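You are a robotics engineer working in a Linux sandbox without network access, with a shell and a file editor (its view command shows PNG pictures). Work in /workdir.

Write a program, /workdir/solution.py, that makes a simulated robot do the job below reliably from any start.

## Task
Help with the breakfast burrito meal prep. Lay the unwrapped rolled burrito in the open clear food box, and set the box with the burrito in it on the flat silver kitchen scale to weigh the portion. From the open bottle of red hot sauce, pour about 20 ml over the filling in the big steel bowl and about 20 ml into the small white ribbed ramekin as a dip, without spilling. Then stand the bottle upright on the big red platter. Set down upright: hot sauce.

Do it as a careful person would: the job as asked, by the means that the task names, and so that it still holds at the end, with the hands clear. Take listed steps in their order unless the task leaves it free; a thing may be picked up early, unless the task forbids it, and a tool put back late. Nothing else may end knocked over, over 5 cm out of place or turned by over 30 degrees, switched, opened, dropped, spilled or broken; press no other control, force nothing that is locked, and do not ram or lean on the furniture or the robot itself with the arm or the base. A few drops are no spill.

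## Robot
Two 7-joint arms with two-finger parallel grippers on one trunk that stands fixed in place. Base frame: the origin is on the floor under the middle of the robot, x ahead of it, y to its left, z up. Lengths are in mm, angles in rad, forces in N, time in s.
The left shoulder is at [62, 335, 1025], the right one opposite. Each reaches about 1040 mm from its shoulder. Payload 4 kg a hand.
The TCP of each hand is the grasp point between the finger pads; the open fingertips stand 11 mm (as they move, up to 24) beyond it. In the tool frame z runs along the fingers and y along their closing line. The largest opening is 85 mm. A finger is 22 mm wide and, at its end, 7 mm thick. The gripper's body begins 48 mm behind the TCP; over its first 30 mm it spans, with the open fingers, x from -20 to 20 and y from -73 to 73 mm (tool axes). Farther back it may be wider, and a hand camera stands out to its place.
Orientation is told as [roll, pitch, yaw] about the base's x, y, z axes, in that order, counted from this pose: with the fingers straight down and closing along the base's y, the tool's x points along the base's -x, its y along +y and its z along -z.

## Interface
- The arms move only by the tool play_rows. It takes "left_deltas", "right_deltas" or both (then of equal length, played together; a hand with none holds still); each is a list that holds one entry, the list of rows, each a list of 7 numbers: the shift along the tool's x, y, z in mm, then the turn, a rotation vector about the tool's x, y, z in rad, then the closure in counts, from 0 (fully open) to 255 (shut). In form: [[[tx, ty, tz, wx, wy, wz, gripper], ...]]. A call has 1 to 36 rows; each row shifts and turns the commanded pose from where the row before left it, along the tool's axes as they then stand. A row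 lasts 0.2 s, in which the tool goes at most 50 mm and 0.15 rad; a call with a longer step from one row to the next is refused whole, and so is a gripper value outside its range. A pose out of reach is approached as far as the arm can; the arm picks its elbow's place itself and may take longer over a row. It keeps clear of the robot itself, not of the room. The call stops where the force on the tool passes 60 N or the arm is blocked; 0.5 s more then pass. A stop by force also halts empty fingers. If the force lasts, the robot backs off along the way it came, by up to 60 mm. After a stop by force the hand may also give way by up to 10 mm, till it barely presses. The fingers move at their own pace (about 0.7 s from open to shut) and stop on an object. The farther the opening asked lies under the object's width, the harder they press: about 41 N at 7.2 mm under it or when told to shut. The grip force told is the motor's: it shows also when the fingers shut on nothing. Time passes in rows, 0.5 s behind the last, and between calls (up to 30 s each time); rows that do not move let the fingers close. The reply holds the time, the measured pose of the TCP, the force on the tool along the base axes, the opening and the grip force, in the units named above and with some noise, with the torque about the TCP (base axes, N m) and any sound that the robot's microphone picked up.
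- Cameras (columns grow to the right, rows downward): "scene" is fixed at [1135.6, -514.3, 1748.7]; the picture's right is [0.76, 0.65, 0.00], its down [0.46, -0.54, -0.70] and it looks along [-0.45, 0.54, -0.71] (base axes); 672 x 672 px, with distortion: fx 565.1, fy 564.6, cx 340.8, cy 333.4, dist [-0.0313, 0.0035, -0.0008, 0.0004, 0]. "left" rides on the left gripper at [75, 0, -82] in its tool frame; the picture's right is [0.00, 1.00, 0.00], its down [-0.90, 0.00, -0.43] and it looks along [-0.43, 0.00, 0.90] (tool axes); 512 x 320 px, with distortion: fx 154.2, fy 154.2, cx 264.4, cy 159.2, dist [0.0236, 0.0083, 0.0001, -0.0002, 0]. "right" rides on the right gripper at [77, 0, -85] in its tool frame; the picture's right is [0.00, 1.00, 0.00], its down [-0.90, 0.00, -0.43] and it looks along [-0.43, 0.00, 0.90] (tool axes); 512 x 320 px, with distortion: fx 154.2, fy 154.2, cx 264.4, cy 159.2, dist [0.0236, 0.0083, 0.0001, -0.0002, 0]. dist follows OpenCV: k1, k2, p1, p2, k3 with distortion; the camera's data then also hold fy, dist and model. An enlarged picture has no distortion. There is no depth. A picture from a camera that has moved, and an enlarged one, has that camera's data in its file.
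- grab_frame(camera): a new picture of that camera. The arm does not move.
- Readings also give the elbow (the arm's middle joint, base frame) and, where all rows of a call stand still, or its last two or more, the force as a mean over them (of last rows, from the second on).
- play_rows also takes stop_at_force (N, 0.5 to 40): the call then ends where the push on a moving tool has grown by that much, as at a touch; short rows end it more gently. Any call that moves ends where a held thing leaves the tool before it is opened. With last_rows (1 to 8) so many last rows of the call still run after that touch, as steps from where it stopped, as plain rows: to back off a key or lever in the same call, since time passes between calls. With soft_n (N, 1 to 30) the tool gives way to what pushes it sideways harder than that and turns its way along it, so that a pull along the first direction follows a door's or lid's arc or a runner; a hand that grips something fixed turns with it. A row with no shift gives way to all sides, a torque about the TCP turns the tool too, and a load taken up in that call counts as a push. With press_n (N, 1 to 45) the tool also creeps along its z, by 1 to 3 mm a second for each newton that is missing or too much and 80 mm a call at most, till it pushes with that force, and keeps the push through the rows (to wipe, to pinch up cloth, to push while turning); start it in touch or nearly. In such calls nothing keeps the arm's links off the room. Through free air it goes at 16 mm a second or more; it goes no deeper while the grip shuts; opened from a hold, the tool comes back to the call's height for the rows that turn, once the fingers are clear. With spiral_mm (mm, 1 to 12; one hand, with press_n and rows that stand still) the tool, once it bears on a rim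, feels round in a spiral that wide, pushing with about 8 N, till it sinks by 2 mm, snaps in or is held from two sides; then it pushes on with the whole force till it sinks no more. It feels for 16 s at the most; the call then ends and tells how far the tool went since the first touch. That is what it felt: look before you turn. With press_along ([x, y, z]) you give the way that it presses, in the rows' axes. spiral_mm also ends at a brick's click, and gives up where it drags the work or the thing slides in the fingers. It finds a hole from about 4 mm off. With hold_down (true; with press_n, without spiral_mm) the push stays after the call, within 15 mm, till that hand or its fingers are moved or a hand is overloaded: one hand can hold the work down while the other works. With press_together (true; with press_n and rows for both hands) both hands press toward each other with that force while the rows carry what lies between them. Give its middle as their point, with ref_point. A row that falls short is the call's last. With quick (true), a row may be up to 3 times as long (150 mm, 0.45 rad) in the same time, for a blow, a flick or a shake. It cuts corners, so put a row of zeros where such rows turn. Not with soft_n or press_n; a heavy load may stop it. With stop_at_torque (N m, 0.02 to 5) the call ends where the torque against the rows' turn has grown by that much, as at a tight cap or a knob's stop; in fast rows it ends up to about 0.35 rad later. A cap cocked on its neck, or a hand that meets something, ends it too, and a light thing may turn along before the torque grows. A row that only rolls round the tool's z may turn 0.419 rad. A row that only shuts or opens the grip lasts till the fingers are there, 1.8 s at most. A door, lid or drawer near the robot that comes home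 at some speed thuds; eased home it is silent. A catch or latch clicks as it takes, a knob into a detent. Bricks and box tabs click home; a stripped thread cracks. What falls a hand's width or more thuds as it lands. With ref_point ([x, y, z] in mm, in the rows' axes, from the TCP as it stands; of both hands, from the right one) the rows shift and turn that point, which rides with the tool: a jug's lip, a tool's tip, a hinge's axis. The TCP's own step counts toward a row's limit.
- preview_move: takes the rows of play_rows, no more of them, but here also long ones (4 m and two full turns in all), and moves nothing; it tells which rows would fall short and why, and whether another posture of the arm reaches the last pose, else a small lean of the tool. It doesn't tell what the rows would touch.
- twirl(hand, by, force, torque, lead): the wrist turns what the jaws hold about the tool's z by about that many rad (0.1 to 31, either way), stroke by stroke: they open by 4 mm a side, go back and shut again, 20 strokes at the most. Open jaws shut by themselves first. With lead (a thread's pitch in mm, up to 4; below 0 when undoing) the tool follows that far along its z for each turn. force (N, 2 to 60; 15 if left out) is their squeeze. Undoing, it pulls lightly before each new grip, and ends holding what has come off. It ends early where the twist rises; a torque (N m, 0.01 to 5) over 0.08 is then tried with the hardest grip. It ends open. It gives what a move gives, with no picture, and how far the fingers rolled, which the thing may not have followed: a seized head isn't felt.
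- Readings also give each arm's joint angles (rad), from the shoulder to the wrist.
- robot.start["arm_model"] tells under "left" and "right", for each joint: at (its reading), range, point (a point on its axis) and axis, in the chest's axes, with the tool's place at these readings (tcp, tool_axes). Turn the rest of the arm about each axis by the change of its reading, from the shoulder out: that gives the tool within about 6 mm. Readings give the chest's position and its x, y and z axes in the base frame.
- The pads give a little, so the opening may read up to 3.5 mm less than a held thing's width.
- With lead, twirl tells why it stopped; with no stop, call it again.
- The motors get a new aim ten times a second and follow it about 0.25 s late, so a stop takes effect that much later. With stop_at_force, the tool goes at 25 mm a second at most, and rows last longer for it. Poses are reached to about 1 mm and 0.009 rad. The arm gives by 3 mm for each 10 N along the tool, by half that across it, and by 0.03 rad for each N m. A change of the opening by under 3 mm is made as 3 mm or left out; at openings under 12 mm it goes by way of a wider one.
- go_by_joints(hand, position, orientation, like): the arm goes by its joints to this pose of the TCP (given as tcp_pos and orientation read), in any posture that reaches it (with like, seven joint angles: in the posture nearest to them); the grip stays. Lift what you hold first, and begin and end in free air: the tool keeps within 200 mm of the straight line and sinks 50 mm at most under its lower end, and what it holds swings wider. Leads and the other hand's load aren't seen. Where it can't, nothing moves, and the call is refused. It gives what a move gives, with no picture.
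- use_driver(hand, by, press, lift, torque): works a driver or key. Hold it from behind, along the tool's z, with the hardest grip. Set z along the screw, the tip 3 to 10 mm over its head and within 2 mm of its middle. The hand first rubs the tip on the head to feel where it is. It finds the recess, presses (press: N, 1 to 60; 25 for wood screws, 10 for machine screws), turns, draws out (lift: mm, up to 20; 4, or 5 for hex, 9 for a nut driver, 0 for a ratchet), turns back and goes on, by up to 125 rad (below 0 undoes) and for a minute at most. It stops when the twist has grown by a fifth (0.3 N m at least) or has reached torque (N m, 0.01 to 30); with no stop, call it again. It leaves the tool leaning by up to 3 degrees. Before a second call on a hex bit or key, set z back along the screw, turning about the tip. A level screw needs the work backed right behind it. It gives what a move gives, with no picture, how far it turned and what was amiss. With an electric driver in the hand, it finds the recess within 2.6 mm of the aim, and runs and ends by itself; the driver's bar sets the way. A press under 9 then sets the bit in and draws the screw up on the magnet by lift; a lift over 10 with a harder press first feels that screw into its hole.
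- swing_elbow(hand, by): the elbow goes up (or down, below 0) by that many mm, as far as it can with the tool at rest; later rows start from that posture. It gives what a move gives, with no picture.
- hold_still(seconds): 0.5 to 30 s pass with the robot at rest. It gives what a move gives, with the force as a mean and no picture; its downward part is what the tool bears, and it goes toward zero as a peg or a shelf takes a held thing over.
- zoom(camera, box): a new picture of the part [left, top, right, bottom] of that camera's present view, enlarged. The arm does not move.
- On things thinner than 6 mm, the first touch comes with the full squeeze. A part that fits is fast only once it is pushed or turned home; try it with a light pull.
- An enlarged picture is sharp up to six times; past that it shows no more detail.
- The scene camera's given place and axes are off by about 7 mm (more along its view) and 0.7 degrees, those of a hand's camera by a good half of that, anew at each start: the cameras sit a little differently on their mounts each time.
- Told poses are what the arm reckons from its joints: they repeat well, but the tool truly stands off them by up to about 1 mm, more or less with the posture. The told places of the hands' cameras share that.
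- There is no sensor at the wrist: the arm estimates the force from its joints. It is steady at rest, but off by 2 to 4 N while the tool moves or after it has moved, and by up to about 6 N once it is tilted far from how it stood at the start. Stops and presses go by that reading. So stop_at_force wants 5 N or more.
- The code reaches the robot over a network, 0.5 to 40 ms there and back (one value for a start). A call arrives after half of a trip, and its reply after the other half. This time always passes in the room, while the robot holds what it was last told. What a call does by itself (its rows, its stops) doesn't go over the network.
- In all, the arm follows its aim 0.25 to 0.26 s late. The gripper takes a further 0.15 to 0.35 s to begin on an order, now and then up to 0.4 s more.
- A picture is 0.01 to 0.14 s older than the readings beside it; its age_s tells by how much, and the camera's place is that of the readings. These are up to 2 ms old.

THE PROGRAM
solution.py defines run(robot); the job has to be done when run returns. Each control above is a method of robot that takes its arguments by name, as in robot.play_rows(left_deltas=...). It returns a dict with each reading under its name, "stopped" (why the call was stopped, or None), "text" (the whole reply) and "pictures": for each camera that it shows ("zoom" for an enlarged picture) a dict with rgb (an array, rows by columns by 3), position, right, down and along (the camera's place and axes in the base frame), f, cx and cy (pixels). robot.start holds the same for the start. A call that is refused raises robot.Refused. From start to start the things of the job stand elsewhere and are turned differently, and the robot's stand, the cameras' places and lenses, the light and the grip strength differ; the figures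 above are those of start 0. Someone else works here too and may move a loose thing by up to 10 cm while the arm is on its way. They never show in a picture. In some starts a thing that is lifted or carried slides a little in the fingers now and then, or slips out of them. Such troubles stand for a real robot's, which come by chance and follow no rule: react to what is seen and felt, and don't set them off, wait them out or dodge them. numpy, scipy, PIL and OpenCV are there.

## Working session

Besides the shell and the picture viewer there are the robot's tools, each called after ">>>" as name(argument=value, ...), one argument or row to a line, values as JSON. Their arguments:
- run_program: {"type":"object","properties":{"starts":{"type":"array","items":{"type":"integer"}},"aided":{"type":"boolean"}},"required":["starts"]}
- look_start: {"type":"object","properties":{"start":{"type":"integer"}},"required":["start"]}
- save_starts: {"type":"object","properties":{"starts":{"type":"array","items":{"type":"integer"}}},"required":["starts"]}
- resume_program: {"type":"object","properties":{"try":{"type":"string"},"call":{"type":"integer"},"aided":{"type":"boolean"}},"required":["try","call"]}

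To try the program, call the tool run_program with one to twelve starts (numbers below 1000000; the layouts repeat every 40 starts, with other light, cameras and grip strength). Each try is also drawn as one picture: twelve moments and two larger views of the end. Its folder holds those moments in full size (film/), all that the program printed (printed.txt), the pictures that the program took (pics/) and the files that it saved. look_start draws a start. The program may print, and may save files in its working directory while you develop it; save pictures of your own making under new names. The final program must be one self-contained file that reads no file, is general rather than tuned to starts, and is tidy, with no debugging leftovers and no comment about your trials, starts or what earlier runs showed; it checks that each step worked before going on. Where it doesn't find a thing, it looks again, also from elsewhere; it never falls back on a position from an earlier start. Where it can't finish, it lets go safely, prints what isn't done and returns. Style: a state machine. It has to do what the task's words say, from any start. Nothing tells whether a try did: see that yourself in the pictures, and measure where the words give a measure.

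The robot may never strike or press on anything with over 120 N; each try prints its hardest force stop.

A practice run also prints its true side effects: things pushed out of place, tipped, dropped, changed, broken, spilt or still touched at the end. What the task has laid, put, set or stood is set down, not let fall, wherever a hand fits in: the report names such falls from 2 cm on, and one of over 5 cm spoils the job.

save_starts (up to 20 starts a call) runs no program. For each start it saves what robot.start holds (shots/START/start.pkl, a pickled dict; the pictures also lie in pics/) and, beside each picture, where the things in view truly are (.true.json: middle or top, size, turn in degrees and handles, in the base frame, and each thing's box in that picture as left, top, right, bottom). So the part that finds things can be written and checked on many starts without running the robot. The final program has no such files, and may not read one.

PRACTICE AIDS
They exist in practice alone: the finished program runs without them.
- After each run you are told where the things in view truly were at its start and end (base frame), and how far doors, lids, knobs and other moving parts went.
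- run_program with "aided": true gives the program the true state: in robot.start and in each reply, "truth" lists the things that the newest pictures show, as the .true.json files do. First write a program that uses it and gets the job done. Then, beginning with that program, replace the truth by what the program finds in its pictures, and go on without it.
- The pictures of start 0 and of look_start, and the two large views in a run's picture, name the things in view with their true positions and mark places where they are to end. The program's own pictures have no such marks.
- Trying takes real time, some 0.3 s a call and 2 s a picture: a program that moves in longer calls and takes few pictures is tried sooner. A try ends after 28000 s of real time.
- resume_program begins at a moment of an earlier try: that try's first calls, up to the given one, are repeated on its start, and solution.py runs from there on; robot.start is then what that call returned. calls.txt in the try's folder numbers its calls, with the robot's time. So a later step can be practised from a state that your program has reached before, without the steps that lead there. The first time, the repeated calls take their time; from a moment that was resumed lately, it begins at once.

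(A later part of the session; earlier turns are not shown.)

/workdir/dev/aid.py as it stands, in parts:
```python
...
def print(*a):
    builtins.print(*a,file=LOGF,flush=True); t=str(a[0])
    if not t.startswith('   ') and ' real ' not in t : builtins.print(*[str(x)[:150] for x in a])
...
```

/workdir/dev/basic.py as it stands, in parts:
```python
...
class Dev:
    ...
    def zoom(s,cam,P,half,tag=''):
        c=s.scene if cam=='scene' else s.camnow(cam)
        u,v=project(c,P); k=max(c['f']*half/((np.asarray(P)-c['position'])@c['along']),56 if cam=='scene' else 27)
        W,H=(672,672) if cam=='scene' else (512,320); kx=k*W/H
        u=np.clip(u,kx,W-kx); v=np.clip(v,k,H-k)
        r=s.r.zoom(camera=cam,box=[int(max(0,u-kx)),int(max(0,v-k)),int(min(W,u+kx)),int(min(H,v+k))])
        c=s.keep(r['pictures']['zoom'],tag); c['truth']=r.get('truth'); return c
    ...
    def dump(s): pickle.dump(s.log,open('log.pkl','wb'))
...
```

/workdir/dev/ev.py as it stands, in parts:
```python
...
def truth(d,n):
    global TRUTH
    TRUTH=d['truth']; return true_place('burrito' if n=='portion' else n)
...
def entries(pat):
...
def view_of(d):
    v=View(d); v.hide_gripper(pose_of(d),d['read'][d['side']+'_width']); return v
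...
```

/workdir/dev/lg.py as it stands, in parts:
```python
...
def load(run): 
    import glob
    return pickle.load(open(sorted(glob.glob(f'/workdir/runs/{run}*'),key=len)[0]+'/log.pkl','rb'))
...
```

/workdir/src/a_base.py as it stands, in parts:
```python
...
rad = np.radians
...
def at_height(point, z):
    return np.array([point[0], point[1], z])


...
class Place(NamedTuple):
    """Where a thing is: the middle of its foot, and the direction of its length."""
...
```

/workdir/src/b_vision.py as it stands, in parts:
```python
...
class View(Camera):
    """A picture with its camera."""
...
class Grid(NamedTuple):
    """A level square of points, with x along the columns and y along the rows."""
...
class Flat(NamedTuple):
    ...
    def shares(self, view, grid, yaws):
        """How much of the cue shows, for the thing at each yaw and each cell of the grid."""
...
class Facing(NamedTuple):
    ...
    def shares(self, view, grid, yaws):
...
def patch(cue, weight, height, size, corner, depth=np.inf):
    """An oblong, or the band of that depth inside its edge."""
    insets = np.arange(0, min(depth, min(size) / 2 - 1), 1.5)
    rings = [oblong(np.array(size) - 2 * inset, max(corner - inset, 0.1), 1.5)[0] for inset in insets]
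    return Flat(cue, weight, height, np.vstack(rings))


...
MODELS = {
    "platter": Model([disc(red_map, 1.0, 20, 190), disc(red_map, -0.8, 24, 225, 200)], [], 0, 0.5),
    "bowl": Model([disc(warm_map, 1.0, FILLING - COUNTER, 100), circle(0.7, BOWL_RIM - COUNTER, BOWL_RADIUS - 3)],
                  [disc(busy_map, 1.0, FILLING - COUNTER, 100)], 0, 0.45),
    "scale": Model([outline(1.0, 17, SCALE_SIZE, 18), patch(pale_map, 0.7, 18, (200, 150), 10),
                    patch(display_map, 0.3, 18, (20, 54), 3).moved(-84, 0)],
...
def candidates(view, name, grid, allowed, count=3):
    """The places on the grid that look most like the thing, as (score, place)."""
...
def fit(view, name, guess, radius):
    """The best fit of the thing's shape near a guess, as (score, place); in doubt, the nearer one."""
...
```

View /workdir/tmp/m.png

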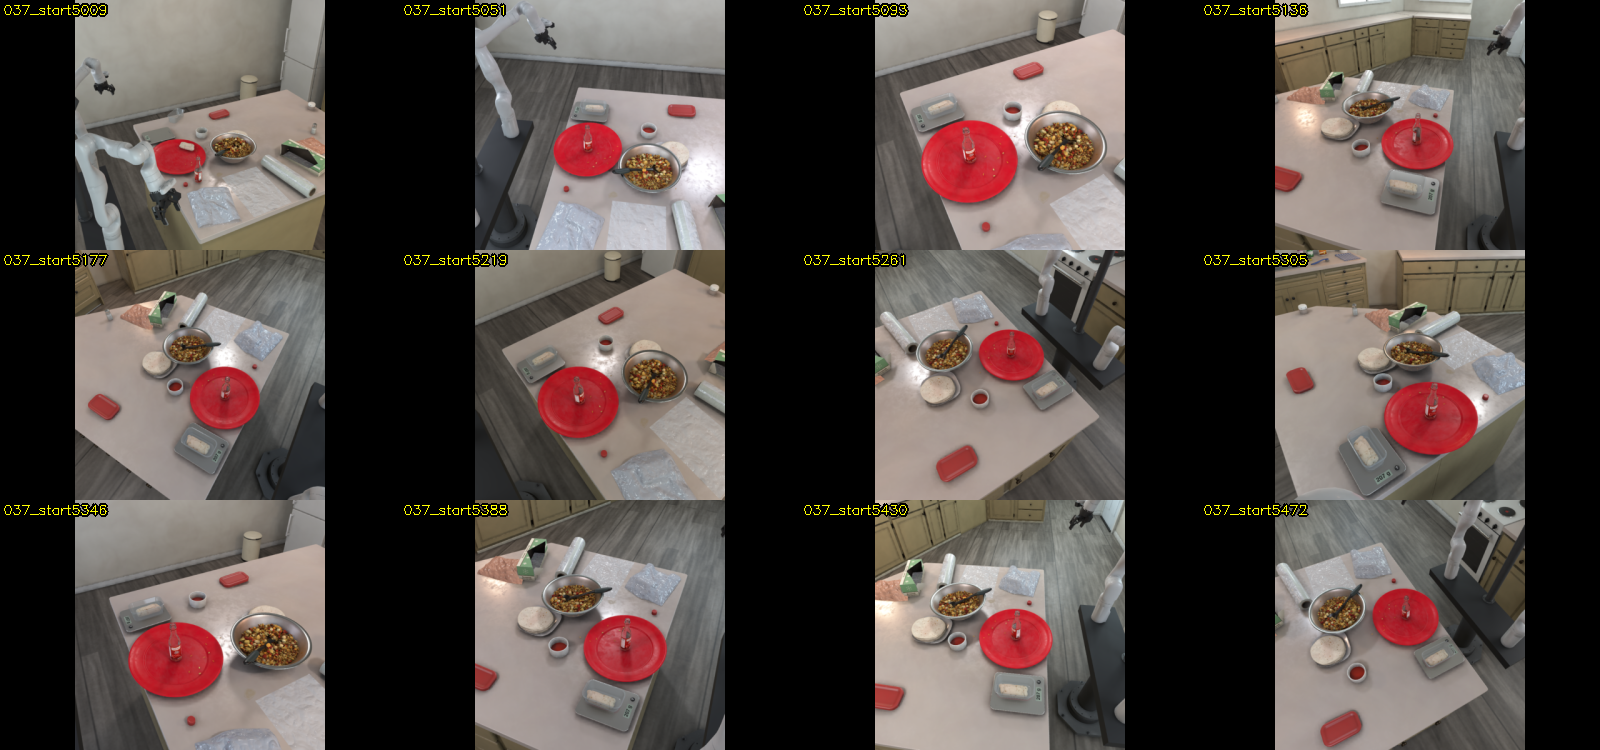

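View /workdir/tmp/z.png

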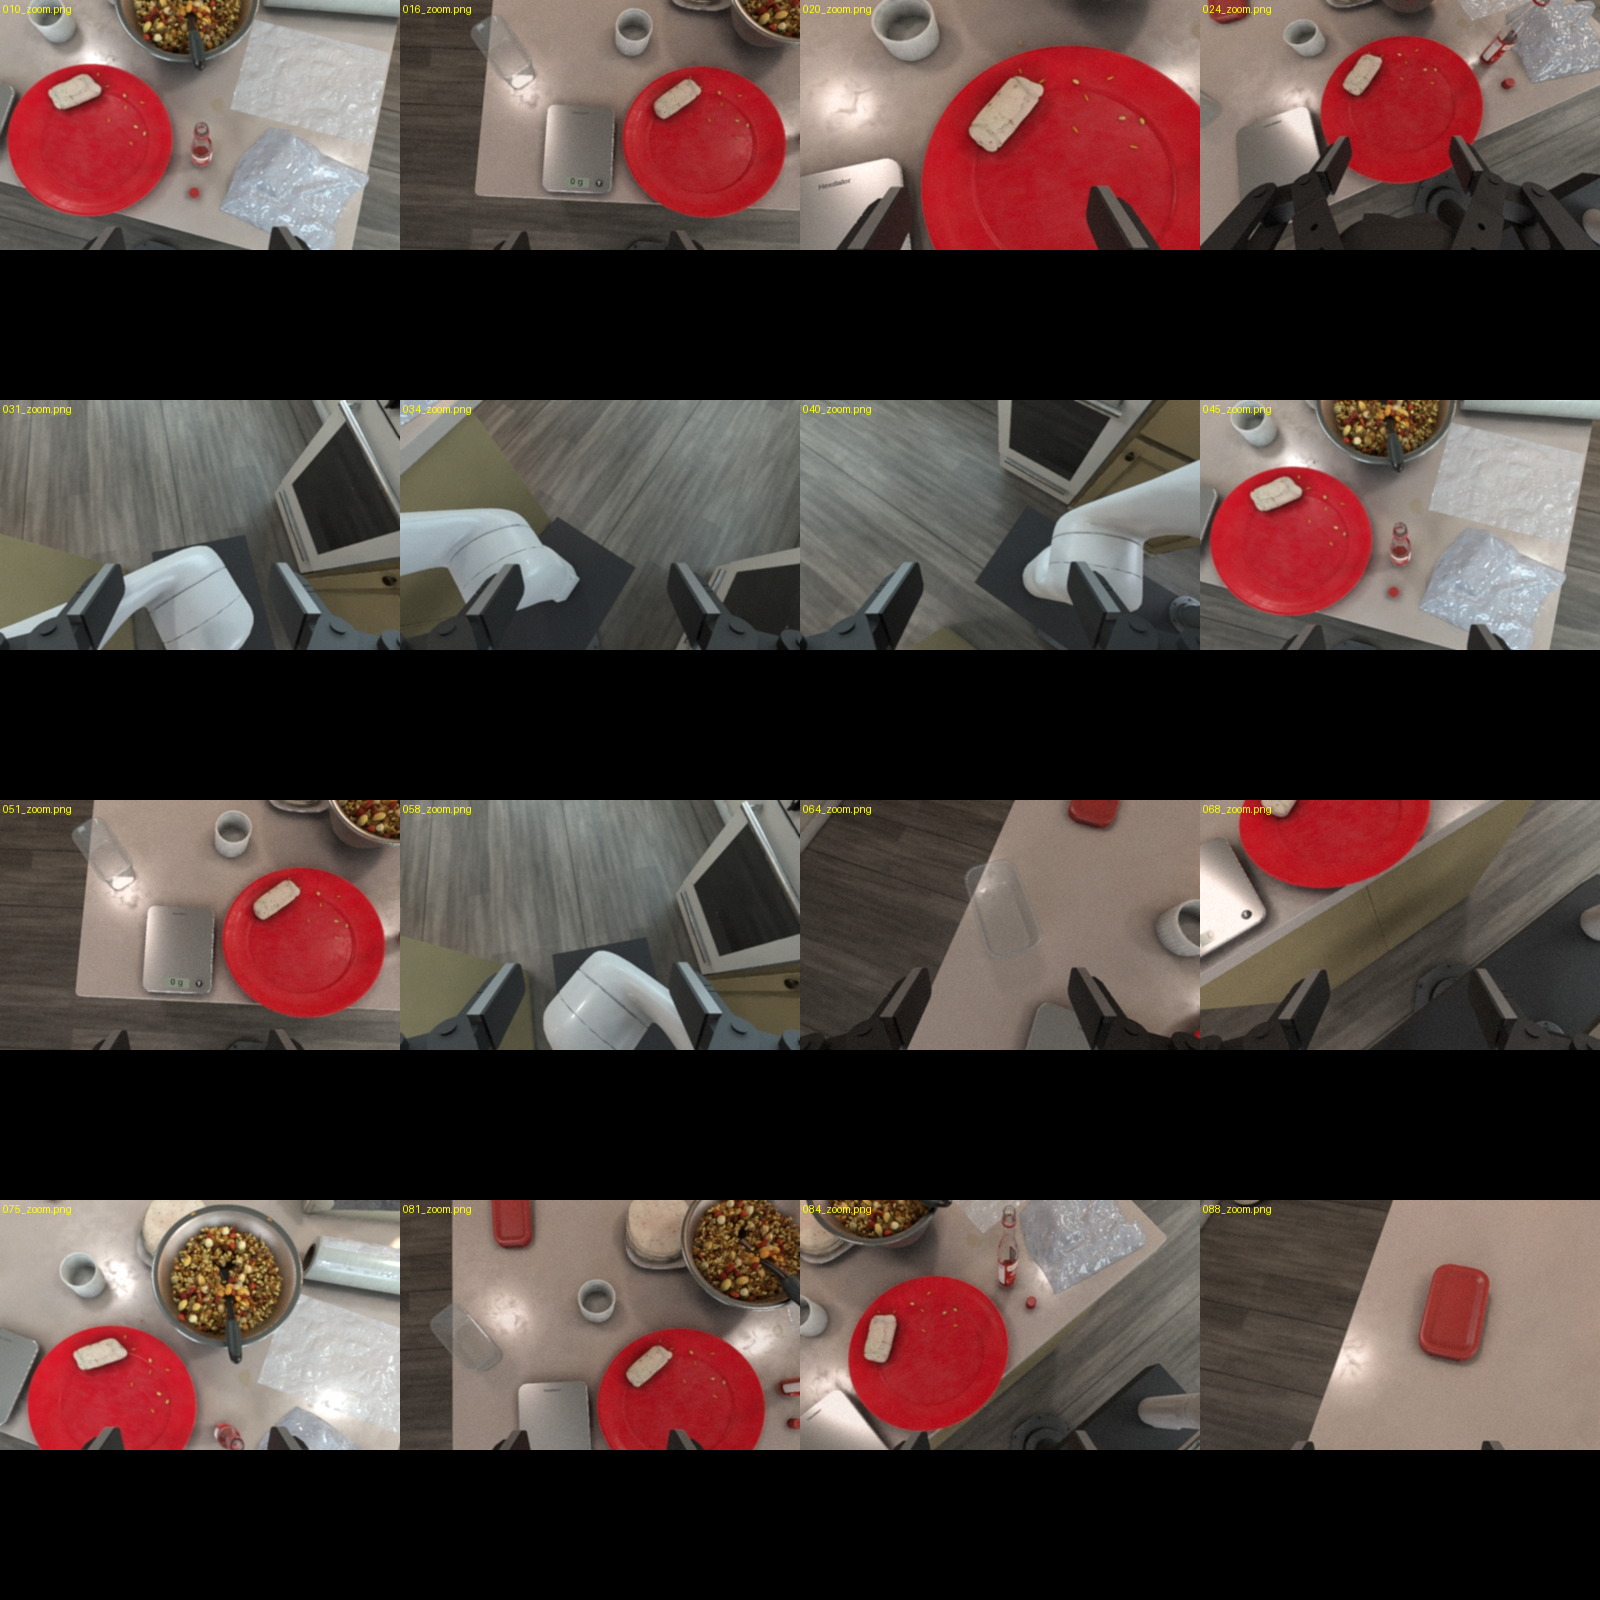

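```bash
cd /workdir; sed -n 110,340p src/a_base.py; cat dev/aid.py
```

```text
def count_alike(axes, others, angle):
    """How many of the other axes lie within the angle of these."""
    return sum(np.linalg.norm(turn_between(axes, other)) < angle for other in others)


def tool_axes(azimuth, pitch):
    """Fingers along the azimuth and pitched down, closing level, camera on top."""
    z = heading(azimuth) * np.cos(pitch) - UP * np.sin(pitch)
    y = heading(azimuth - np.pi / 2)
    return np.column_stack([np.cross(y, z), y, z])


def oblong(size, corner, spacing):
    """Points round a rectangle with rounded corners, and the outward normals there."""
    angles = np.concatenate([np.linspace(k, k + 1, 24) for k in range(4)]) * np.pi / 2
    quarters = np.repeat([[1, 1], [-1, 1], [-1, -1], [1, -1]], 24, axis=0)
    ring = quarters * (np.array(size) / 2 - corner) + corner * np.c_[np.cos(angles), np.sin(angles)]
    ring, angles = np.vstack([ring, ring[:1]]), np.append(angles, 2 * np.pi)
    run = np.append(0, np.cumsum(np.linalg.norm(np.diff(ring, axis=0), axis=1)))
    stops = np.linspace(0, run[-1], int(run[-1] / spacing), endpoint=False)
    x, y, normal = (np.interp(stops, run, values) for values in (ring[:, 0], ring[:, 1], angles))
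    return np.c_[x, y, 0 * x], np.c_[np.cos(normal), np.sin(normal), 0 * x]


class Place(NamedTuple):
    """Where a thing is: the middle of its foot, and the direction of its length."""
    p: np.ndarray
    yaw: float = 0.0

    def at(self, local):
        return self.p + np.asarray(local, float) @ about(UP, self.yaw).T


class Pose(NamedTuple):
    """The TCP and the tool's axes."""
    p: np.ndarray
    R: np.ndarray

    def at(self, local):
        return self.p + np.asarray(local, float) @ self.R.T

    def local(self, point):
        return (point - self.p) @ self.R

    def moved(self, shift):
        return Pose(self.p + shift, self.R)

    def back(self, distance):
        return self.moved(-distance * self.R[:, 2])

    def toward(self, other, part):
        return Pose(self.p + part * (other.p - self.p),
                    self.R @ about(turn_between(self.R, other.R), part))

    def carrying(self, source, goal):
        """The pose that brings a thing, gripped like this at source, to goal."""
        turn = about(UP, goal.yaw - source.yaw)
        return Pose(goal.p + turn @ (self.p - source.p), turn @ self.R)


# -------------------------------------------------------------------- the arms

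class Link:
    """The robot, with its latest readings."""

    def __init__(self, robot):
        self.robot = robot
        self.readings = robot.start

    def call(self, control, **arguments):
        try:
            return getattr(self.robot, control)(**arguments)
        except self.robot.Refused as refusal:
            with suppress(self.robot.Refused):      # an arm may have moved all the same
                self.readings = self.robot.hold_still(seconds=0.5)
            raise Refusal(f"{control} was refused: {refusal}") from None

    def act(self, control, **arguments):
        self.readings = self.call(control, **arguments)
        return self.readings["stopped"]

    def wait(self, seconds):
        """Stay still, in short calls, so that little is lost if one is broken off."""
        for _ in range(int(np.ceil(seconds / 1.6))):
            with suppress(Refusal):
                self.act("hold_still", seconds=1.1)     # the robot adds 0.5 s

    def picture(self, camera, box=None):
        if box is None:
            return self.call("grab_frame", camera=camera)["pictures"][camera]
        return self.call("zoom", camera=camera, box=[int(edge) for edge in box])["pictures"]["zoom"]


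class Arm:
    """One arm: what it can reach, and how it is moved."""

    def __init__(self, link, side):
        self.link, self.side, self.sign = link, side, SIDES[side]
        self.shoulder = np.array([60.0, 330.0 * self.sign, 1025.0])
        self.aim = self.pose
        self.closure = 0

    def reading(self, name):
        return self.link.readings[f"{self.side}_{name}"]

    @property
    def pose(self):
        turn = Rotation.from_euler("xyz", self.reading("orientation")).as_matrix()
        return Pose(np.array(self.reading("tcp_pos"), float), turn @ FINGERS_DOWN)

    @property
    def commanded(self):
        """The pose from which rows count: the last aim, unless the TCP is measured to have drifted from it."""
        drift = self.pose.p - self.aim.p
        return self.aim.moved(drift) if np.linalg.norm(drift) > 1.8 else self.aim

    def azimuth_of(self, point):
        return bearing(point - self.shoulder)

    def stretch(self, pose):
        return np.linalg.norm(pose.back(WRIST_TO_TCP).p - self.shoulder)

    def joints(self, pose):
        """Joint angles for a pose, with the elbow up and the forearm least twisted."""
        wrist = pose.back(WRIST_TO_TCP).p - self.shoulder
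        cosine = (wrist @ wrist - UPPER_ARM ** 2 - FOREARM ** 2) / (2 * UPPER_ARM * FOREARM)
        elbow = np.arccos(np.clip(cosine, -1, 1))
        lift = (np.arctan2(np.hypot(*wrist[:2]), wrist[2])
                - np.arctan2(FOREARM * np.sin(elbow), UPPER_ARM + FOREARM * np.cos(elbow)))
        rest = (about(UP, bearing(wrist)) @ about([0, 1, 0], lift + elbow)).T @ pose.R @ about(UP, np.pi)
        twist = wrap(np.arctan2(rest[1, 2], rest[0, 2]), np.pi)
        rest = about(UP, -twist) @ rest
        bend, roll = np.arctan2(rest[0, 2], rest[2, 2]), np.arctan2(rest[1, 0], rest[1, 1])
        return np.array([-self.sign * bearing(wrist), lift, 0.0, elbow,
                         self.sign * twist, bend, self.sign * roll])

    def wound_up(self):
        """Whether the shoulder has turned so far from its plain posture that its range may run out."""
        return abs(self.reading("joint angles")[0] - self.joints(self.aim)[0]) > 1.6

    def strain(self, pose):
        """Near 0 for an easy pose, about 1 for a hard one, infinite out of reach."""
        stretch = self.stretch(pose)
        if not 270 < stretch < 725:
            return np.inf
        bend, roll = np.abs(self.joints(pose)[5:])
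        if bend > 1.95 or roll > 2.8:
            return np.inf
        return (max(0, stretch - 640) / 70) ** 2 + (max(0, bend - 1.6) / 0.3) ** 2

    def within_reach(self, pose):
        """The pose, drawn in toward the shoulder as far as is needed to reach it."""
        wrist = pose.back(WRIST_TO_TCP).p - self.shoulder
        excess = np.hypot(*wrist[:2]) - np.sqrt(max(0, 726 ** 2 - wrist[2] ** 2))
        return pose.moved(-max(0, excess) * heading(bearing(wrist)))

    def row(self, a, b):
        return [*map(float, a.local(b.p)), *map(float, turn_between(a.R, b.R)), self.closure]

    def rows(self, way, step, turn):
        """Rows from the commanded pose through the poses of the way, eased at both ends."""
        way = [self.commanded, *way]
        spans = [max(np.linalg.norm(b.p - a.p) / step, np.linalg.norm(turn_between(a.R, b.R)) / turn, 1e-6)
                 for a, b in zip(way, way[1:])]
        marks = np.append(0, np.cumsum(spans))
        count = 1 if marks[-1] < 0.5 else int(np.ceil(marks[-1])) + 2
        pace = np.minimum(3, np.minimum(np.arange(1, count + 1), np.arange(count, 0, -1)))
        poses = [way[0]]
        for index in np.interp(np.cumsum(pace) / pace.sum() * marks[-1], marks, range(len(way))):
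            leg = min(int(index), len(spans) - 1)
            poses.append(way[leg].toward(way[leg + 1], index - leg))
        return [self.row(a, b) for a, b in zip(poses, poses[1:])]

    def can_follow(self, way):
        way = [self.commanded, *way]
        rows = [self.row(a, b) for a, b in zip(way, way[1:])]
        try:
            reply = self.link.robot.preview_move(**{f"{self.side}_deltas": [rows]})
        except self.link.robot.Refused:
            return False
        return "fall short" not in reply["text"]

    def play(self, rows, **options):
        """Play the rows; tell why they were stopped, if they were."""
        for first in range(0, len(rows), 36):
            try:
                stopped = self.link.act("play_rows", **{f"{self.side}_deltas": [rows[first:first + 36]]}, **options)
            except Refusal:
                self.aim = self.pose
                raise
            if stopped:
                self.aim = self.pose
                return stopped
        return None

    def glide(self, *way, step=35.0, turn=0.11):
        """Go through the poses in straight lines."""
        rows, self.aim = self.rows(way, step, turn), way[-1]
        stopped = self.play(rows)
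        if stopped:
            raise Trouble(f"the {self.side} arm stopped: {stopped}")
        if np.linalg.norm(self.pose.p - self.aim.p) > 8:
            self.aim = self.pose
            raise FellShort(f"the {self.side} arm fell short of its aim")

    def feel(self, goal, step=5.0, force=8.0):
        """Go toward the pose until something is touched; tell how much of the way is left."""
        rows, self.aim = self.rows([goal], step, 0.05), goal
        self.play(rows, stop_at_force=force)
        return np.linalg.norm(self.pose.p - goal.p)

    def swing(self, goal):
        """Go to a pose in free air by the joints."""
        orientation = Rotation.from_matrix(goal.R @ FINGERS_DOWN).as_euler("xyz")
        try:
            stopped = self.link.act("go_by_joints", hand=self.side, position=goal.p.tolist(),
                                    orientation=orientation.tolist(), like=self.joints(goal).tolist())
        finally:
            self.aim = self.pose
        if stopped:
            raise Trouble(f"the {self.side} arm stopped: {stopped}")

    def set_opening(self, width):
        """Ask for an opening; the fingers take it with the next rows."""
        self.closure = int(round(255 * (1 - width / FULL_OPENING)))

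    def grip(self, width):
        self.set_opening(width)
        self.play([[0, 0, 0, 0, 0, 0, self.closure]])


# ===== development harness: truth beside vision, logging =====
import pickle, time, builtins
LOGF=open('log.txt','w')
def print(*a):
    builtins.print(*a,file=LOGF,flush=True); t=str(a[0])
    if not t.startswith('   ') and ' real ' not in t : builtins.print(*[str(x)[:150] for x in a])
MOST_TROUBLES=8
np.set_printoptions(precision=1,suppress=True,linewidth=170)
TN={'platter':'red platter','bowl':'steel mixing bowl','scale':'kitchen scale','ramekin':'ramekin','box':'food box','burrito':'rolled burrito','bottle':'hot sauce bottle'}
LOG=[]; TRUTH={}; JOB=[None]
def absorb(r):
    for t in r.get('truth') or []:
        TRUTH[t['name']+('_top' if 'top' in t else '')]=t
def true_place(n):
    k=TN[n]; a=rad(TRUTH['steel mixing bowl']['yaw']-180)
    if n=='platter':
        t=TRUTH['red platter_top']; return Place(at_height(np.array(t['top'])+20*heading(rad(t['yaw']-90)),910.))
    if n=='scale':
        t=TRUTH['kitchen scale pan_top']; y=rad(t['yaw']+90); return Place(at_height(np.array(t['top'])-18*heading(y),910.),y)
    t=TRUTH[k]
    if n=='burrito':
        c=np.array(t['corners']); e=[c[1]-c[0]+c[2]-c[3],c[2]-c[1]+c[3]-c[0]]; e=max(e,key=np.linalg.norm)
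        return Place(at_height(t['centre'],t['centre'][2]-18),bearing(e))
    return Place(at_height(t['centre'],t['foot_top_z'][0]),{'bowl':a+rad(-158),'box':rad(t['yaw'])}.get(n,0.))
def keep(pic,tag,**k):
    j=JOB[0]; d=dict(pic)
    if tag!='survey': d['position']=np.array(d['position'])+j.arm.pose.R@j.mount_errors[j.arm]
    d['corr']=1; d.update(tag=tag,truth=dict(TRUTH),read={a:b for a,b in j.link.readings.items() if a not in('pictures','text','arm_model','truth')},side=j.arm.side,load=j.load and j.load.name,**k); LOG.append(d)
_act=Link.act
def act(self,control,**a):
    s=_act(self,control,**a); absorb(self.readings); r=self.readings
    if s or 'sound' in r['text'] or 'heard' in r['text']:
        h=JOB[0].arm; print('   stop t%.1f'%r['time'],(s or '')[:400],[l for l in r['text'].split('\n') if 'sound' in l or 'heard' in l],'off aim',h.pose.p-h.aim.p,'F',h.reading('contact_force'),'w',h.reading('width'))
    if control=='go_by_joints': print('   joints t%.1f'%r['time'],a['hand'],np.array(a['position']))
    return s
Link.act=act
LAST=[None]
def picture(self,camera,box=None):
    r=self.robot.grab_frame(camera=camera) if box is None else self.robot.zoom(camera=camera,box=[int(e) for e in box])
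    absorb(r); LAST[0]=r['pictures'][camera if box is None else 'zoom']; return LAST[0]
Link.picture=picture
def err(n,pl):
    t=true_place(n); per=MODELS[n].period or (2*np.pi if n=='bowl' else 0)
    return pl.p-t.p,(np.degrees(wrap(pl.yaw-t.yaw,per)) if per else 0)
USE_TRUTH=False
_fit=fit; FIT=[None]
def fit(*a):
    FIT[0]=_fit(*a); return FIT[0]
_sight=Job.sight
def sight(self,name,guess=None,radius=120):
    g=guess or self.layout[name]; ok=_sight(self,name,guess,radius); keep(LAST[0],'sight',name=name,guess=(g.p,g.yaw))
    sc,pl=FIT[0]
    if not TRUTH: print('   sight t%.1f %s %s score %.2f'%(self.link.readings['time'],name,ok,sc),pl.p,'%.1f'%np.degrees(pl.yaw)); return ok
    if ok: pl=self.layout[name]
    e,y=err(name,pl); print('   sight t%.1f %s %s score %.2f err'%(self.link.readings['time'],name,ok,sc),e,'%.1f'%y)
    if USE_TRUTH:
        t=self.layout.settled(name,true_place(name)); per=MODELS[name].period
        self.layout[name]=Place(t.p,g.yaw+wrap(t.yaw-g.yaw,np.pi) if per else t.yaw); return True
    return ok
Job.sight=sight
_nl=Job.note_leads
def note_leads(self,name,views):
    if name=='bowl':
        for v in views: keep({**v.lens,'position':v.position,'seen':v.seen.astype(np.uint8)},'survey')
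    if USE_TRUTH: self.leads[name]=[self.layout.settled(name,true_place(name))]; return
    CAND.clear(); _nl(self,name,views); b,o=(sum(s for s,p in CAND if flat_distance(p.p,l.p)<45) for l in self.leads[name][:2])
    print('   lead',name,'%.2f/%.2f'%(b,o),*(err(name,self.leads[name][0]) if TRUTH else [self.leads[name][0].p]))
CAND=[]; _cand=candidates
def candidates(*a):
    f=_cand(*a); CAND.extend(f); return f
Job.note_leads=note_leads
_Neck=Neck
def Neck(view,collar,axis):
    n=_Neck(view,collar,axis); j=JOB[0]; keep(LAST[0],'neck',guess=collar,axis=axis); p=j.arm.pose; t=TRUTH.get('hot sauce bottle')
    print('   neck t%.1f tilt %.2f'%(j.link.readings['time'],j.tilt()),n.found,'slide %.1f gap %.1f'%(n.slide,n.sauce_gap()),'w',j.arm.reading('width'),('true %s tilt %s'%(p.local(np.array(t['centre'])+axis*74.5),t['tilt']) if t else ''))
    return n
def wrap_state(nm):
    f=getattr(Job,nm)
    def g(self):
        print('%s t%.1f real %.0f'%(nm.upper(),self.link.readings['time'],time.time()-T0),self.arm.side,np.round(self.arm.reading('joint angles'),2).tolist()); return f(self)
    setattr(Job,nm,g)
for s_ in State:
    if s_ is not State.CHOOSE: wrap_state(s_.name.lower())
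T0=time.time()
def run(robot):
    absorb(robot.start); JOB[0]=j=Job(robot)
    try: j.run()
    finally: pickle.dump(LOG,open('log.pkl','wb'))


_gauge=Job.gauge
def gauge(self,pour,*a):
    g=_gauge(self,pour,*a); print('GAUGE',self.vessels()[0],g and round(g,1),'aside %.0f'%np.degrees(pour.aside),self.arm.side,'az %.0f z %.0f'%(np.degrees(pour.azimuth),pour.spot[2])); return g
Job.gauge=gauge
_ht=Job.hold_tilt; SEQ=[]; _tip=Job.tip
def tip(self,pour,*t):
    _tip(self,pour,*t); SEQ.append((t[-1],self.tilt()))
Job.tip=tip
def hold_tilt(self,pour,asked,tilt):
    SEQ[:]=[(asked,self.tilt())]; _ht(self,pour,asked,tilt); print('   creep',' '.join('%.2f>%.2f'%(a-tilt,b-tilt) for a,b in SEQ),'end %.2f'%(self.tilt()-tilt)); print('   held %.2f for %.2f keep %.1f'%(self.tilt(),tilt,min(self.to_keep.values())),pour.spot-self.layout[self.vessels()[0]].p); keep(self.link.picture(self.arm.side),'held')
Job.hold_tilt=hold_tilt
_sr=Job.sauce_in_ramekin
def sauce_in_ramekin(self):
    r=_sr(self); keep(LAST[0],'puddle',place=self.layout['ramekin'].p); print('   puddle',r); return r
Job.sauce_in_ramekin=sauce_in_ramekin
```

```bash
cd /workdir; cat runs/037_start5009/pics/064_zoom.json | head -c 900; echo; cat dev/nk.py | head -30; cat dev/lg.py | head -40; cat build.sh; ls dev; nproc
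```

```text
{"position": [682.2, 557.2, 1250.8], "right": [0.3436, -0.9391, -0.0013], "down": [-0.9008, -0.3291, -0.2832], "along": [0.2655, 0.0985, -0.9591], "f": 249.4, "cx": 258.8, "cy": 168.1, "age_s": 0.053}
import sys; sys.path.insert(0,'/workdir/dev')
from lg import *
exec(''.join(open('/workdir/src/'+f).read() for f in ('a_base.py','b_vision.py','c_plan.py','d_job.py')))
np.set_printoptions(precision=1,suppress=True,linewidth=200)
def pose_of(d):
    r=d['read']; s=d['side']; return Pose(np.array(r[s+'_tcp_pos']),Rotation.from_euler('xyz',r[s+'_orientation']).as_matrix()@FINGERS_DOWN)
if __name__=='__main__':
    L=[d for d in load(sys.argv[1]) if d['tag']=='neck']; ims=[]; zs=[]
    for d in L:
        P=pose_of(d); v=View(d); c=find_collar(v,d['guess'],d['axis']); zs.append(np.nan if c is None else P.local(c)[2])
        red,_=red_beside(v,d['guess'],d['axis'],np.arange(15,-15,-.25),np.arange(-22,22,.25))
        a=np.cross(d['guess']-v.position,d['axis']); a/=np.linalg.norm(a)
        rgb,_=v.sample(d['guess']+np.arange(15,-15,-.25)[:,None,None]*d['axis']+np.arange(-22,22,.25)[:,None]*a)
        ims.append(np.vstack([rgb,np.dstack([red*255]*3)]))
    print(np.array(zs)); sel=eval('np.s_['+sys.argv[2]+']'); save(mont(ims[sel],8,None,['%.1f'%z for z in zs[sel]]),'m')
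import pickle,sys,numpy as np,cv2
sys.path.insert(0,'/workdir/dev')
from PIL import Image
def load(run): 
    import glob
    return pickle.load(open(sorted(glob.glob(f'/workdir/runs/{run}*'),key=len)[0]+'/log.pkl','rb'))
def mont(ims,cols,W=None,labels=None):
    out=[]
    for i,a in enumerate(ims):
        a=np.clip(np.asarray(a),0,255).astype(np.uint8)
        if a.ndim==2: a=np.dstack([a]*3)
        if W: a=cv2.resize(a,(W,int(W*a.shape[0]/a.shape[1])),interpolation=cv2.INTER_AREA)
        a=np.ascontiguousarray(a)
        if labels: cv2.putText(a,str(labels[i]),(3,14),0,0.45,(0,0,0),3); cv2.putText(a,str(labels[i]),(3,14),0,0.45,(255,255,0),1)
        out.append(a)
    h=max(a.shape[0] for a in out); w=max(a.shape[1] for a in out)
    M=np.zeros((h*((len(out)+cols-1)//cols),w*cols,3),np.uint8)
    for i,a in enumerate(out): M[i//cols*h:i//cols*h+a.shape[0],i%cols*w:i%cols*w+a.shape[1]]=a
    return M
def save(M,name): Image.fromarray(M).save('/workdir/tmp/'+name+'.png')
if __name__=='__main__':
    L=load(sys.argv[1]); tag=sys.argv[2]; sel=eval('np.s_['+sys.argv[3]+']'); cols=int(sys.argv[4]); W=int(sys.argv[5])
    L=[d for d in L if d['tag']==tag or d.get('name')==tag]
    L=L[sel] if isinstance(sel,slice) else [L[i] for i in sel]
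    save(mont([d['rgb'] for d in L],cols,W,['%s t%.0f'%(d.get('name',''),d['read']['time']) for d in L]),'m')
#!/bin/sh
cd /workdir; cat src/a_base.py src/b_vision.py src/c_plan.py src/d_job.py "$@" > solution.py; python -c "exec(open('solution.py').read())" && wc -l solution.py
aid.py
basic.py
bt.py
bt2.py
cal.py
chk.py
common.py
cw.py
cw2.py
cw3.py
cw4.py
disp.py
dr.py
e1.py
e2.py
ends.py
ev.py
fitp.py
fs.py
gp.py
inj.py
kin_test.py
lat.py
lat2.py
lean.py
lg.py
mv.py
nk.py
nk2.py
nk3.py
nk4.py
nk5.py
nk6.py
ov.py
pp.py
prog.py
pt.py
reach.py
rel.py
sc1.py
sc2.py
seat.py
sg.py
show.py
st.sh
sub.py
sv.py
sv2.py
t_sides.py
tong.py
vb.py
vt.py
w.py
wd.py
2
```

View /workdir/runs/037_start5009/pics/064_zoom.png

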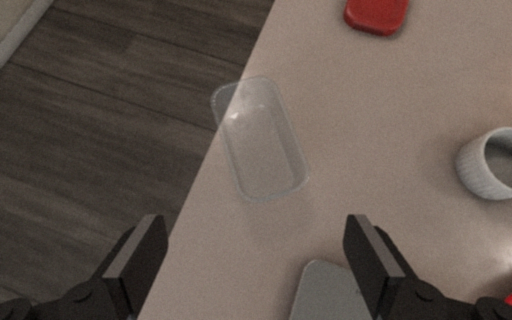

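```bash
cd /workdir/dev; cat > r9.py <<'E'
from nk import *
import json,glob
D='/workdir/runs/037_start5009/pics/'
def pic(n):
    d=json.load(open(D+n+'.json')); d['rgb']=np.array(Image.open(D+n+'.png').convert('RGB')); return d
if __name__=='__main__':
  true=Place(np.array([802,600,910.]),rad(-143))
  v=View(pic('064_zoom'))
  print('064',fit(v,'box',true,120),fit(v,'box',true,20))
  for t in MODELS['box'].shape+MODELS['box'].marks:
    s,p=fit(v,'box',true,20)
    print(t.cue.__name__,t.height,next(t.shares(v,Grid(p.p,1,1.),[p.yaw]))[1,1])
  for n in ['003_scene','010_zoom','016_zoom','041_scene','045_zoom','051_zoom','069_scene','075_zoom','081_zoom','084_zoom']:
    v=View(pic(n)); g=Grid(np.array([620,100,910.]),160,4.)
    print(n,[(round(s,2),p.p[:2].round().tolist(),round(np.degrees(p.yaw))) for s,p in candidates(v,'box',g,lambda p:1)], 'true fit %.2f'%fit(v,'box',true,20)[0])
  for f in sorted(glob.glob(D+'*zoom.json'))[:24]:
    d=json.load(open(f)); p=np.array(d['position']); a=np.array(d['along']); print(f[-13:],p,p+a*(910-p[2])/a[2])
E
python r9.py
```

```text
064 (0.3734897971153259, Place(p=array([800., 606., 910.]), yaw=np.float64(-2.4958208303518914))) (0.3734897971153259, Place(p=array([800., 606., 910.]), yaw=np.float64(-2.4958208303518914)))
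edge_map 59.0 0.6895304
edge_map 2 0.23608804
pale_map 30 1.0
busy_map 30 0.11182022
003_scene [(0.34, [32.0, -476.0], 90), (0.3, [20.0, 400.0], 78), (0.3, [756.0, 580.0], 36)] true fit 0.18
010_zoom [(0.25, [336.0, 144.0], 90), (0.2, [1032.0, -460.0], 90), (0.2, [848.0, 248.0], 54)] true fit 0.00
016_zoom [(0.29, [800.0, 604.0], 36), (0.23, [504.0, 408.0], 90), (0.21, [908.0, 280.0], 162)] true fit 0.41
041_scene [(0.31, [32.0, -480.0], 90), (0.31, [336.0, 132.0], 60), (0.3, [756.0, 580.0], 36)] true fit 0.19
045_zoom [(0.25, [336.0, 152.0], 90), (0.23, [904.0, 308.0], 42), (0.2, [1032.0, -460.0], 90)] true fit 0.00
051_zoom [(0.31, [800.0, 604.0], 36), (0.23, [500.0, 408.0], 90), (0.21, [376.0, 740.0], 90)] true fit 0.42
069_scene [(0.29, [32.0, -480.0], 90), (0.29, [756.0, 580.0], 36), (0.23, [1132.0, 600.0], 0)] true fit 0.17
075_zoom [(0.33, [1136.0, -308.0], 102), (0.24, [1152.0, -400.0], 102), (0.23, [724.0, -108.0], 30)] true fit 0.00
081_zoom [(0.39, [800.0, 604.0], 42), (0.3, [1104.0, 588.0], 0), (0.24, [640.0, 400.0], 90)] true fit 0.49
084_zoom [(0.26, [256.0, -360.0], 90), (0.24, [580.0, 352.0], 0), (0.22, [912.0, 212.0], 30)] true fit 0.00
010_zoom.json [ 512.8 -205.7 1402.4] [ 549.6 -195.3  910. ]
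016_zoom.json [ 430.8  348.5 1402. ] [465.8 350.1 910. ]
020_zoom.json [ 585.4  208.8 1252.2] [681.9 186.2 910. ]
024_zoom.json [ 495.1  153.9 1252.4] [588.5 114.6 910. ]
031_zoom.json [  56.4 -348.7 1251.6] [  37.1 -447.   910. ]
034_zoom.json [ -41.9 -368.3 1252.3] [  14.5 -451.2  910. ]
040_zoom.json [ 138.9 -402.6 1252.6] [  55.1 -460.5  910. ]
045_zoom.json [ 511.4 -207.  1404.2] [ 552.8 -195.4  910. ]
051_zoom.json [ 430.8  348.8 1401.7] [469.1 351.6 910. ]
058_zoom.json [  55.8 -354.2 1252.5] [  36.7 -453.8  910. ]
064_zoom.json [ 682.2  557.2 1250.8] [776.5 592.2 910. ]
068_zoom.json [ 229.9  209.8 1252.6] [312.3 151.9 910. ]
075_zoom.json [ 670.2  -99.6 1402.1] [706.4 -85.5 910. ]
081_zoom.json [ 614.3  294.1 1401.3] [653.3 294.  910. ]
084_zoom.json [ 386.6   57.8 1402.2] [415.6  34.5 910. ]
088_zoom.json [ 884.6  529.4 1250.6] [982.4 553.2 910. ]
091_zoom.json [ 588.4  206.1 1251.3] [685.9 183.3 910. ]
095_zoom.json [ 496.3  151.1 1252.1] [589.  113.7 910. ]
098_zoom.json [ 897.6  465.3 1250.5] [996.2 481.7 910. ]
101_zoom.json [ 587.9  207.3 1253.1] [685.8 185.2 910. ]
105_zoom.json [ 496.9  152.2 1253.9] [591.2 114.4 910. ]
108_zoom.json [ 897.2  464.2 1251.7] [994.9 479.  910. ]
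111_zoom.json [ 586.9  207.1 1252.4] [685.5 183.5 910. ]
115_zoom.json [ 494.6  151.3 1252.4] [587.4 114.7 910. ]
```

```bash
cd /workdir; ls runs/*/log.pkl | sed 's/_start.*//' | uniq -c; du -sh runs; ls shots | wc -l; cat dev/common.py | head -30; cat dev/sv.py; cat dev/sv2.py
```

```text
      1 runs/004
      1 runs/005
      1 runs/006
      1 runs/007
      1 runs/008
      1 runs/009
      1 runs/010
      1 runs/011
      1 runs/012
      2 runs/013
      1 runs/014
      6 runs/015
      8 runs/016
      8 runs/018
      6 runs/020
      6 runs/021
     12 runs/022
     12 runs/023
      6 runs/024
     12 runs/025
      8 runs/027
      8 runs/028
      5 runs/033
     12 runs/034
     12 runs/035
     10 runs/036
8.4G	runs
40
import pickle, json, numpy as np, cv2
def load(s):
    st=pickle.load(open(f'/workdir/shots/{s}/start.pkl','rb'))
    tr={}
    for c in ['scene','left','right']:
        for t in json.load(open(f'/workdir/shots/{s}/pics/000_{c}.true.json'))['things']:
            k=t['name']+('_top' if 'top' in t else '')
            tr.setdefault(k,t)
    return st,tr
def save(n,rgb): cv2.imwrite('/workdir/v/'+n,np.ascontiguousarray(rgb[...,::-1]))
def mont(ims,cols):
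    h=max(i.shape[0] for i in ims); w=max(i.shape[1] for i in ims)
    rows=(len(ims)+cols-1)//cols
    o=np.zeros((rows*h,cols*w,3),np.uint8)
    for k,i in enumerate(ims):
        if i.ndim==2: i=np.dstack([i]*3)
        o[k//cols*h:k//cols*h+i.shape[0],k%cols*w:k%cols*w+i.shape[1]]=i
    return o
_load=load
def load(s):
    st,tr=_load(s)
    if 'red platter' not in tr:
        t=tr['red platter_top']; a=np.radians(t['yaw']-90)
        tr['red platter']={'centre':[t['top'][0]+20*np.cos(a),t['top'][1]+20*np.sin(a),922],'yaw':t['yaw']}
    return st,tr
_load2=load
def load(s):
    st,tr=_load2(s)
    if 'kitchen scale' not in tr:
        t=tr['kitchen scale pan_top']; a=np.radians(t['yaw']-90)
from ev import *
# survey leads from logged survey pictures
for r in runs(sys.argv[1]):
    L=[d for d in pickle.load(open(r+'/log.pkl','rb')) if d['tag']=='survey'][:3]; views=[View(d) for d in L]
    for v,d in zip(views,L):
        if 'seen' in d: v.seen=d['seen'].astype(np.float32)
    lay=Layout(); o=os.path.basename(r)[4:]; t0=time.time()
    for n in NAMES:
        t=truth(L[0],n)
        if len(sys.argv)>2 and n not in sys.argv[2]: lay[n]=lay.settled(n,t); continue
        grid=Grid(np.array([600,0,COUNTER]) if n=='platter' else lay['platter'].p,160,4.0)
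        F=[(sc,pl,i) for i,v in enumerate(views) for sc,pl in candidates(v,n,grid,lambda P:lay.is_free(n,P))]; F.sort(key=lambda x:-x[0])
        good=[f for f in F if flat_distance(f[1].p,t.p)<40]; bad=[f for f in F if flat_distance(f[1].p,t.p)>=40]
        lay[n]=lay.settled(n,F[0][1])
        o+=' | %s %s/%d(%d)'%(n[:3],'%d(%d) e%d'%(good[0][0]*100,good[0][2],flat_distance(good[0][1].p,t.p)) if good else 'NONE',bad[0][0]*100,bad[0][2])+('!!' if F[0] is bad[0] else '')
        if n=='scale' and abs(wrap(F[0][1].yaw-t.yaw))>.3: o+='YAW'
    print(o,'%.0fs'%(time.time()-t0),flush=True)
from ev import *
n=sys.argv[2]; done=set(); ims=[]; lab=[]
for r in runs(sys.argv[1])[::-1]:
    s=r.split('start')[1]
    if s in done: continue
    done.add(s)
    L=[d for d in pickle.load(open(r+'/log.pkl','rb')) if d['tag']=='survey'][:3]; views=[View(d) for d in L]
    for v,d in zip(views,L): v.seen=d['seen'].astype(np.float32)
    lay=Layout(); 
    for m in NAMES[:NAMES.index(n)]: lay[m]=lay.settled(m,truth(L[0],m))
    t=truth(L[0],n); grid=Grid(lay['platter'].p,160,4.0); o=[]
    F=[(sc,pl,i) for i,v in enumerate(views) for sc,pl in candidates(v,n,grid,lambda P:lay.is_free(n,P))]; F.sort(key=lambda x:-x[0])
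    tot=[sum(max([s2 for s2,p2,k in F if k==i and flat_distance(p2.p,p.p)<45],default=0) for i in range(3)) for _,p,_ in F]
    ok=[flat_distance(f[1].p,t.p)<45 for f in F]
    b=[f for f,k in zip(F,ok) if not k][0]
    print(s,'true',['%d(%d)'%(f[0]*100,f[2]) for f,k in zip(F,ok) if k],'false %d(%d)'%(b[0]*100,b[2]),'sum %.2f/%.2f'%(max([x for x,k in zip(tot,ok) if k],default=0),max(x for x,k in zip(tot,ok) if not k)),flush=True)
    x,y=np.meshgrid(np.arange(-130,130,1.2),np.arange(-90,90,1.2)); ims.append(views[b[2]].sample(b[1].at(np.stack([x,y,0*x+55],-1)))[0]); lab.append('%s %d'%(s,b[0]*100))
save(mont(ims,6,None,lab),'m')
```

```bash
cd /workdir/dev; cat > r9b.py <<'E'
from r9 import *
for n,g in (('088_zoom',(1104,588)),('098_zoom',(1104,560)),('108_zoom',(1104,560))):
    v=View(pic(n)); s,p=fit(v,'box',Place(np.array([*g,910.]),0),120); print(n,s,p)
    for t in MODELS['box'].shape+MODELS['box'].marks: print('  ',t.cue.__name__,t.height,next(t.shares(v,Grid(p.p,1,1.),[p.yaw]))[1,1])
E
python r9b.py; python - <<'E'
import json,glob,numpy as np
R={}
for s in range(40):
    seen={}
    for f in glob.glob(f'/workdir/shots/{s}/pics/*.true.json'):
        d=json.load(open(f)); d=d if isinstance(d,list) else d.get('things',d)
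        for t in d: seen[t['name']]=t.get('centre') or t.get('top')
    for k,v in seen.items(): R.setdefault(k,[]).append(v)
for k,v in R.items():
    v=np.array(v); sh=np.minimum(np.hypot(v[:,0]-60,v[:,1]-330),np.hypot(v[:,0]-60,v[:,1]+330)); print(k,len(v),v.min(0),v.max(0),'shoulder',sh.min().round(),sh.max().round())
E
```

```text
088_zoom 0.5216097235679626 Place(p=array([1117.,  502.,  910.]), yaw=np.float64(-0.03490658503988659))
   edge_map 59.0 0.83880615
   edge_map 2 0.36964712
   pale_map 30 0.0210751
   busy_map 30 0.23304066
098_zoom 0.6040520071983337 Place(p=array([1118.,  500.,  910.]), yaw=np.float64(0.03490658503988659))
   edge_map 59.0 0.9188173
   edge_map 2 0.42890528
   pale_map 30 0.02190948
   busy_map 30 0.31895733
108_zoom 0.5902122259140015 Place(p=array([1118.,  500.,  910.]), yaw=np.float64(0.017453292519943295))
   edge_map 59.0 0.9196764
   edge_map 2 0.40286857
   pale_map 30 0.020863699
   busy_map 30 0.31918576
rolled burrito 40 [ 557. -455.  932.] [766. 451. 932.] shoulder 512.0 752.0
food box 40 [ 481. -312.  940.] [987. 832. 940.] shoulder 647.0 927.0
kitchen scale pan 40 [ 310. -204.  928.] [677. 536. 928.] shoulder 324.0 638.0
hot sauce bottle 40 [ 267. -711. 1001.] [ 766.  196. 1001.] shoulder 356.0 733.0
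steel mixing bowl 40 [ 564. -785.  963.] [1004.  458.  963.] shoulder 679.0 983.0
ramekin 40 [ 700. -554.  933.] [1006.  774.  933.] shoulder 772.0 973.0
red platter 40 [ 435. -433.  914.] [664. 329. 922.] shoulder 389.0 688.0
kitchen scale tare button 40 [ 275. -169.  929.] [565. 424. 929.] shoulder 235.0 542.0
lid 39 [ 191. -587.  919.] [693.  85. 919.] shoulder 277.0 679.0
kitchen scale 33 [ 297. -191.  919.] [665. 523. 919.] shoulder 306.0 630.0
serving spoon 1 [ 560. -735. 1002.] [ 560. -735. 1002.] shoulder 643.0 643.0
```

```bash
cd /workdir/dev; cat > bs.py <<'E'
from ev import *
# true box sights: shape score, trait shares, red share at floor
out=[]
red=patch(red_map,-1,4,(110,44),12)
for d in entries(sys.argv[1]):
    if d['tag']!='sight' or d['name']!='box' or d['load'] or not d['truth']: continue
    t=truth(d,'box'); z=d['guess'][0][2]; g=Place(at_height(t.p,z),t.yaw); v=view_of(d)
    s,p=fit(v,'box',g,12)
    sh=[next(x.shares(v,Grid(p.p,1,1.),[p.yaw]))[1,1] for x in MODELS['box'].shape+MODELS['box'].marks+[red]]
    out.append((d['run'],d['read']['time'],z,v.position[2],s,*sh))
pickle.dump(out,open('../tmp/bs.pkl','wb'))
A=np.array([o[1:] for o in out]); np.set_printoptions(precision=2)
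for z in (910,914,928):
  for hi in (1,0):
    B=A[(A[:,1]==z)&((A[:,2]>1230)==hi)]
    if len(B): print(z,'look' if hi else 'hover',len(B)); print(np.percentile(B[:,3:],[0,2,10,50,90,100],axis=0))
E
time python bs.py 022,023,024,025,027,028,033,034,035,036
```

```text
910 look 49
[[0.42 0.65 0.29 1.   0.01 0.  ]
 [0.43 0.68 0.32 1.   0.02 0.  ]
 [0.51 0.73 0.46 1.   0.02 0.  ]
 [0.58 0.77 0.58 1.   0.04 0.  ]
 [0.66 0.82 0.72 1.   0.08 0.  ]
 [0.73 0.85 0.79 1.   0.12 0.  ]]
910 hover 49
[[0.34 0.61 0.15 1.   0.03 0.  ]
 [0.35 0.63 0.21 1.   0.03 0.  ]
 [0.36 0.67 0.26 1.   0.04 0.  ]
 [0.53 0.76 0.5  1.   0.06 0.  ]
 [0.62 0.84 0.67 1.   0.12 0.  ]
 [0.67 0.87 0.74 1.   0.17 0.  ]]
914 look 87
[[ 0.63  0.88  0.47  0.34  0.1  -0.  ]
 [ 0.65  0.89  0.5   0.39  0.11  0.  ]
 [ 0.69  0.92  0.56  0.51  0.16  0.  ]
 [ 0.8   0.95  0.76  0.78  0.28  0.7 ]
 [ 0.9   0.97  0.89  0.97  0.65  0.99]
 [ 0.92  0.98  0.92  0.99  0.69  1.  ]]
914 hover 120
[[ 0.65  0.87  0.45  0.38  0.08 -0.  ]
 [ 0.69  0.88  0.51  0.43  0.09 -0.  ]
 [ 0.7   0.91  0.56  0.56  0.13 -0.  ]
 [ 0.82  0.95  0.79  0.9   0.51  0.01]
 [ 0.89  0.98  0.87  0.97  0.65  0.93]
 [ 0.92  0.98  0.94  0.99  0.71  1.  ]]
928 look 39
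[[0.49 0.72 0.4  1.   0.35 0.  ]
 [0.51 0.74 0.43 1.   0.37 0.  ]
 [0.6  0.8  0.58 1.   0.42 0.  ]
 [0.67 0.84 0.64 1.   0.45 0.  ]
 [0.69 0.86 0.71 1.   0.49 0.  ]
 [0.71 0.89 0.75 1.   0.51 0.  ]]
928 hover 39
[[0.52 0.71 0.37 1.   0.26 0.  ]
 [0.53 0.73 0.39 1.   0.27 0.  ]
 [0.56 0.79 0.43 1.   0.3  0.  ]
 [0.61 0.86 0.55 1.   0.32 0.  ]
 [0.78 0.9  0.82 1.   0.4  0.  ]
 [0.81 0.91 0.83 1.   0.45 0.  ]]
real	2m21.845s
user	2m18.447s
sys	0m2.200s
```

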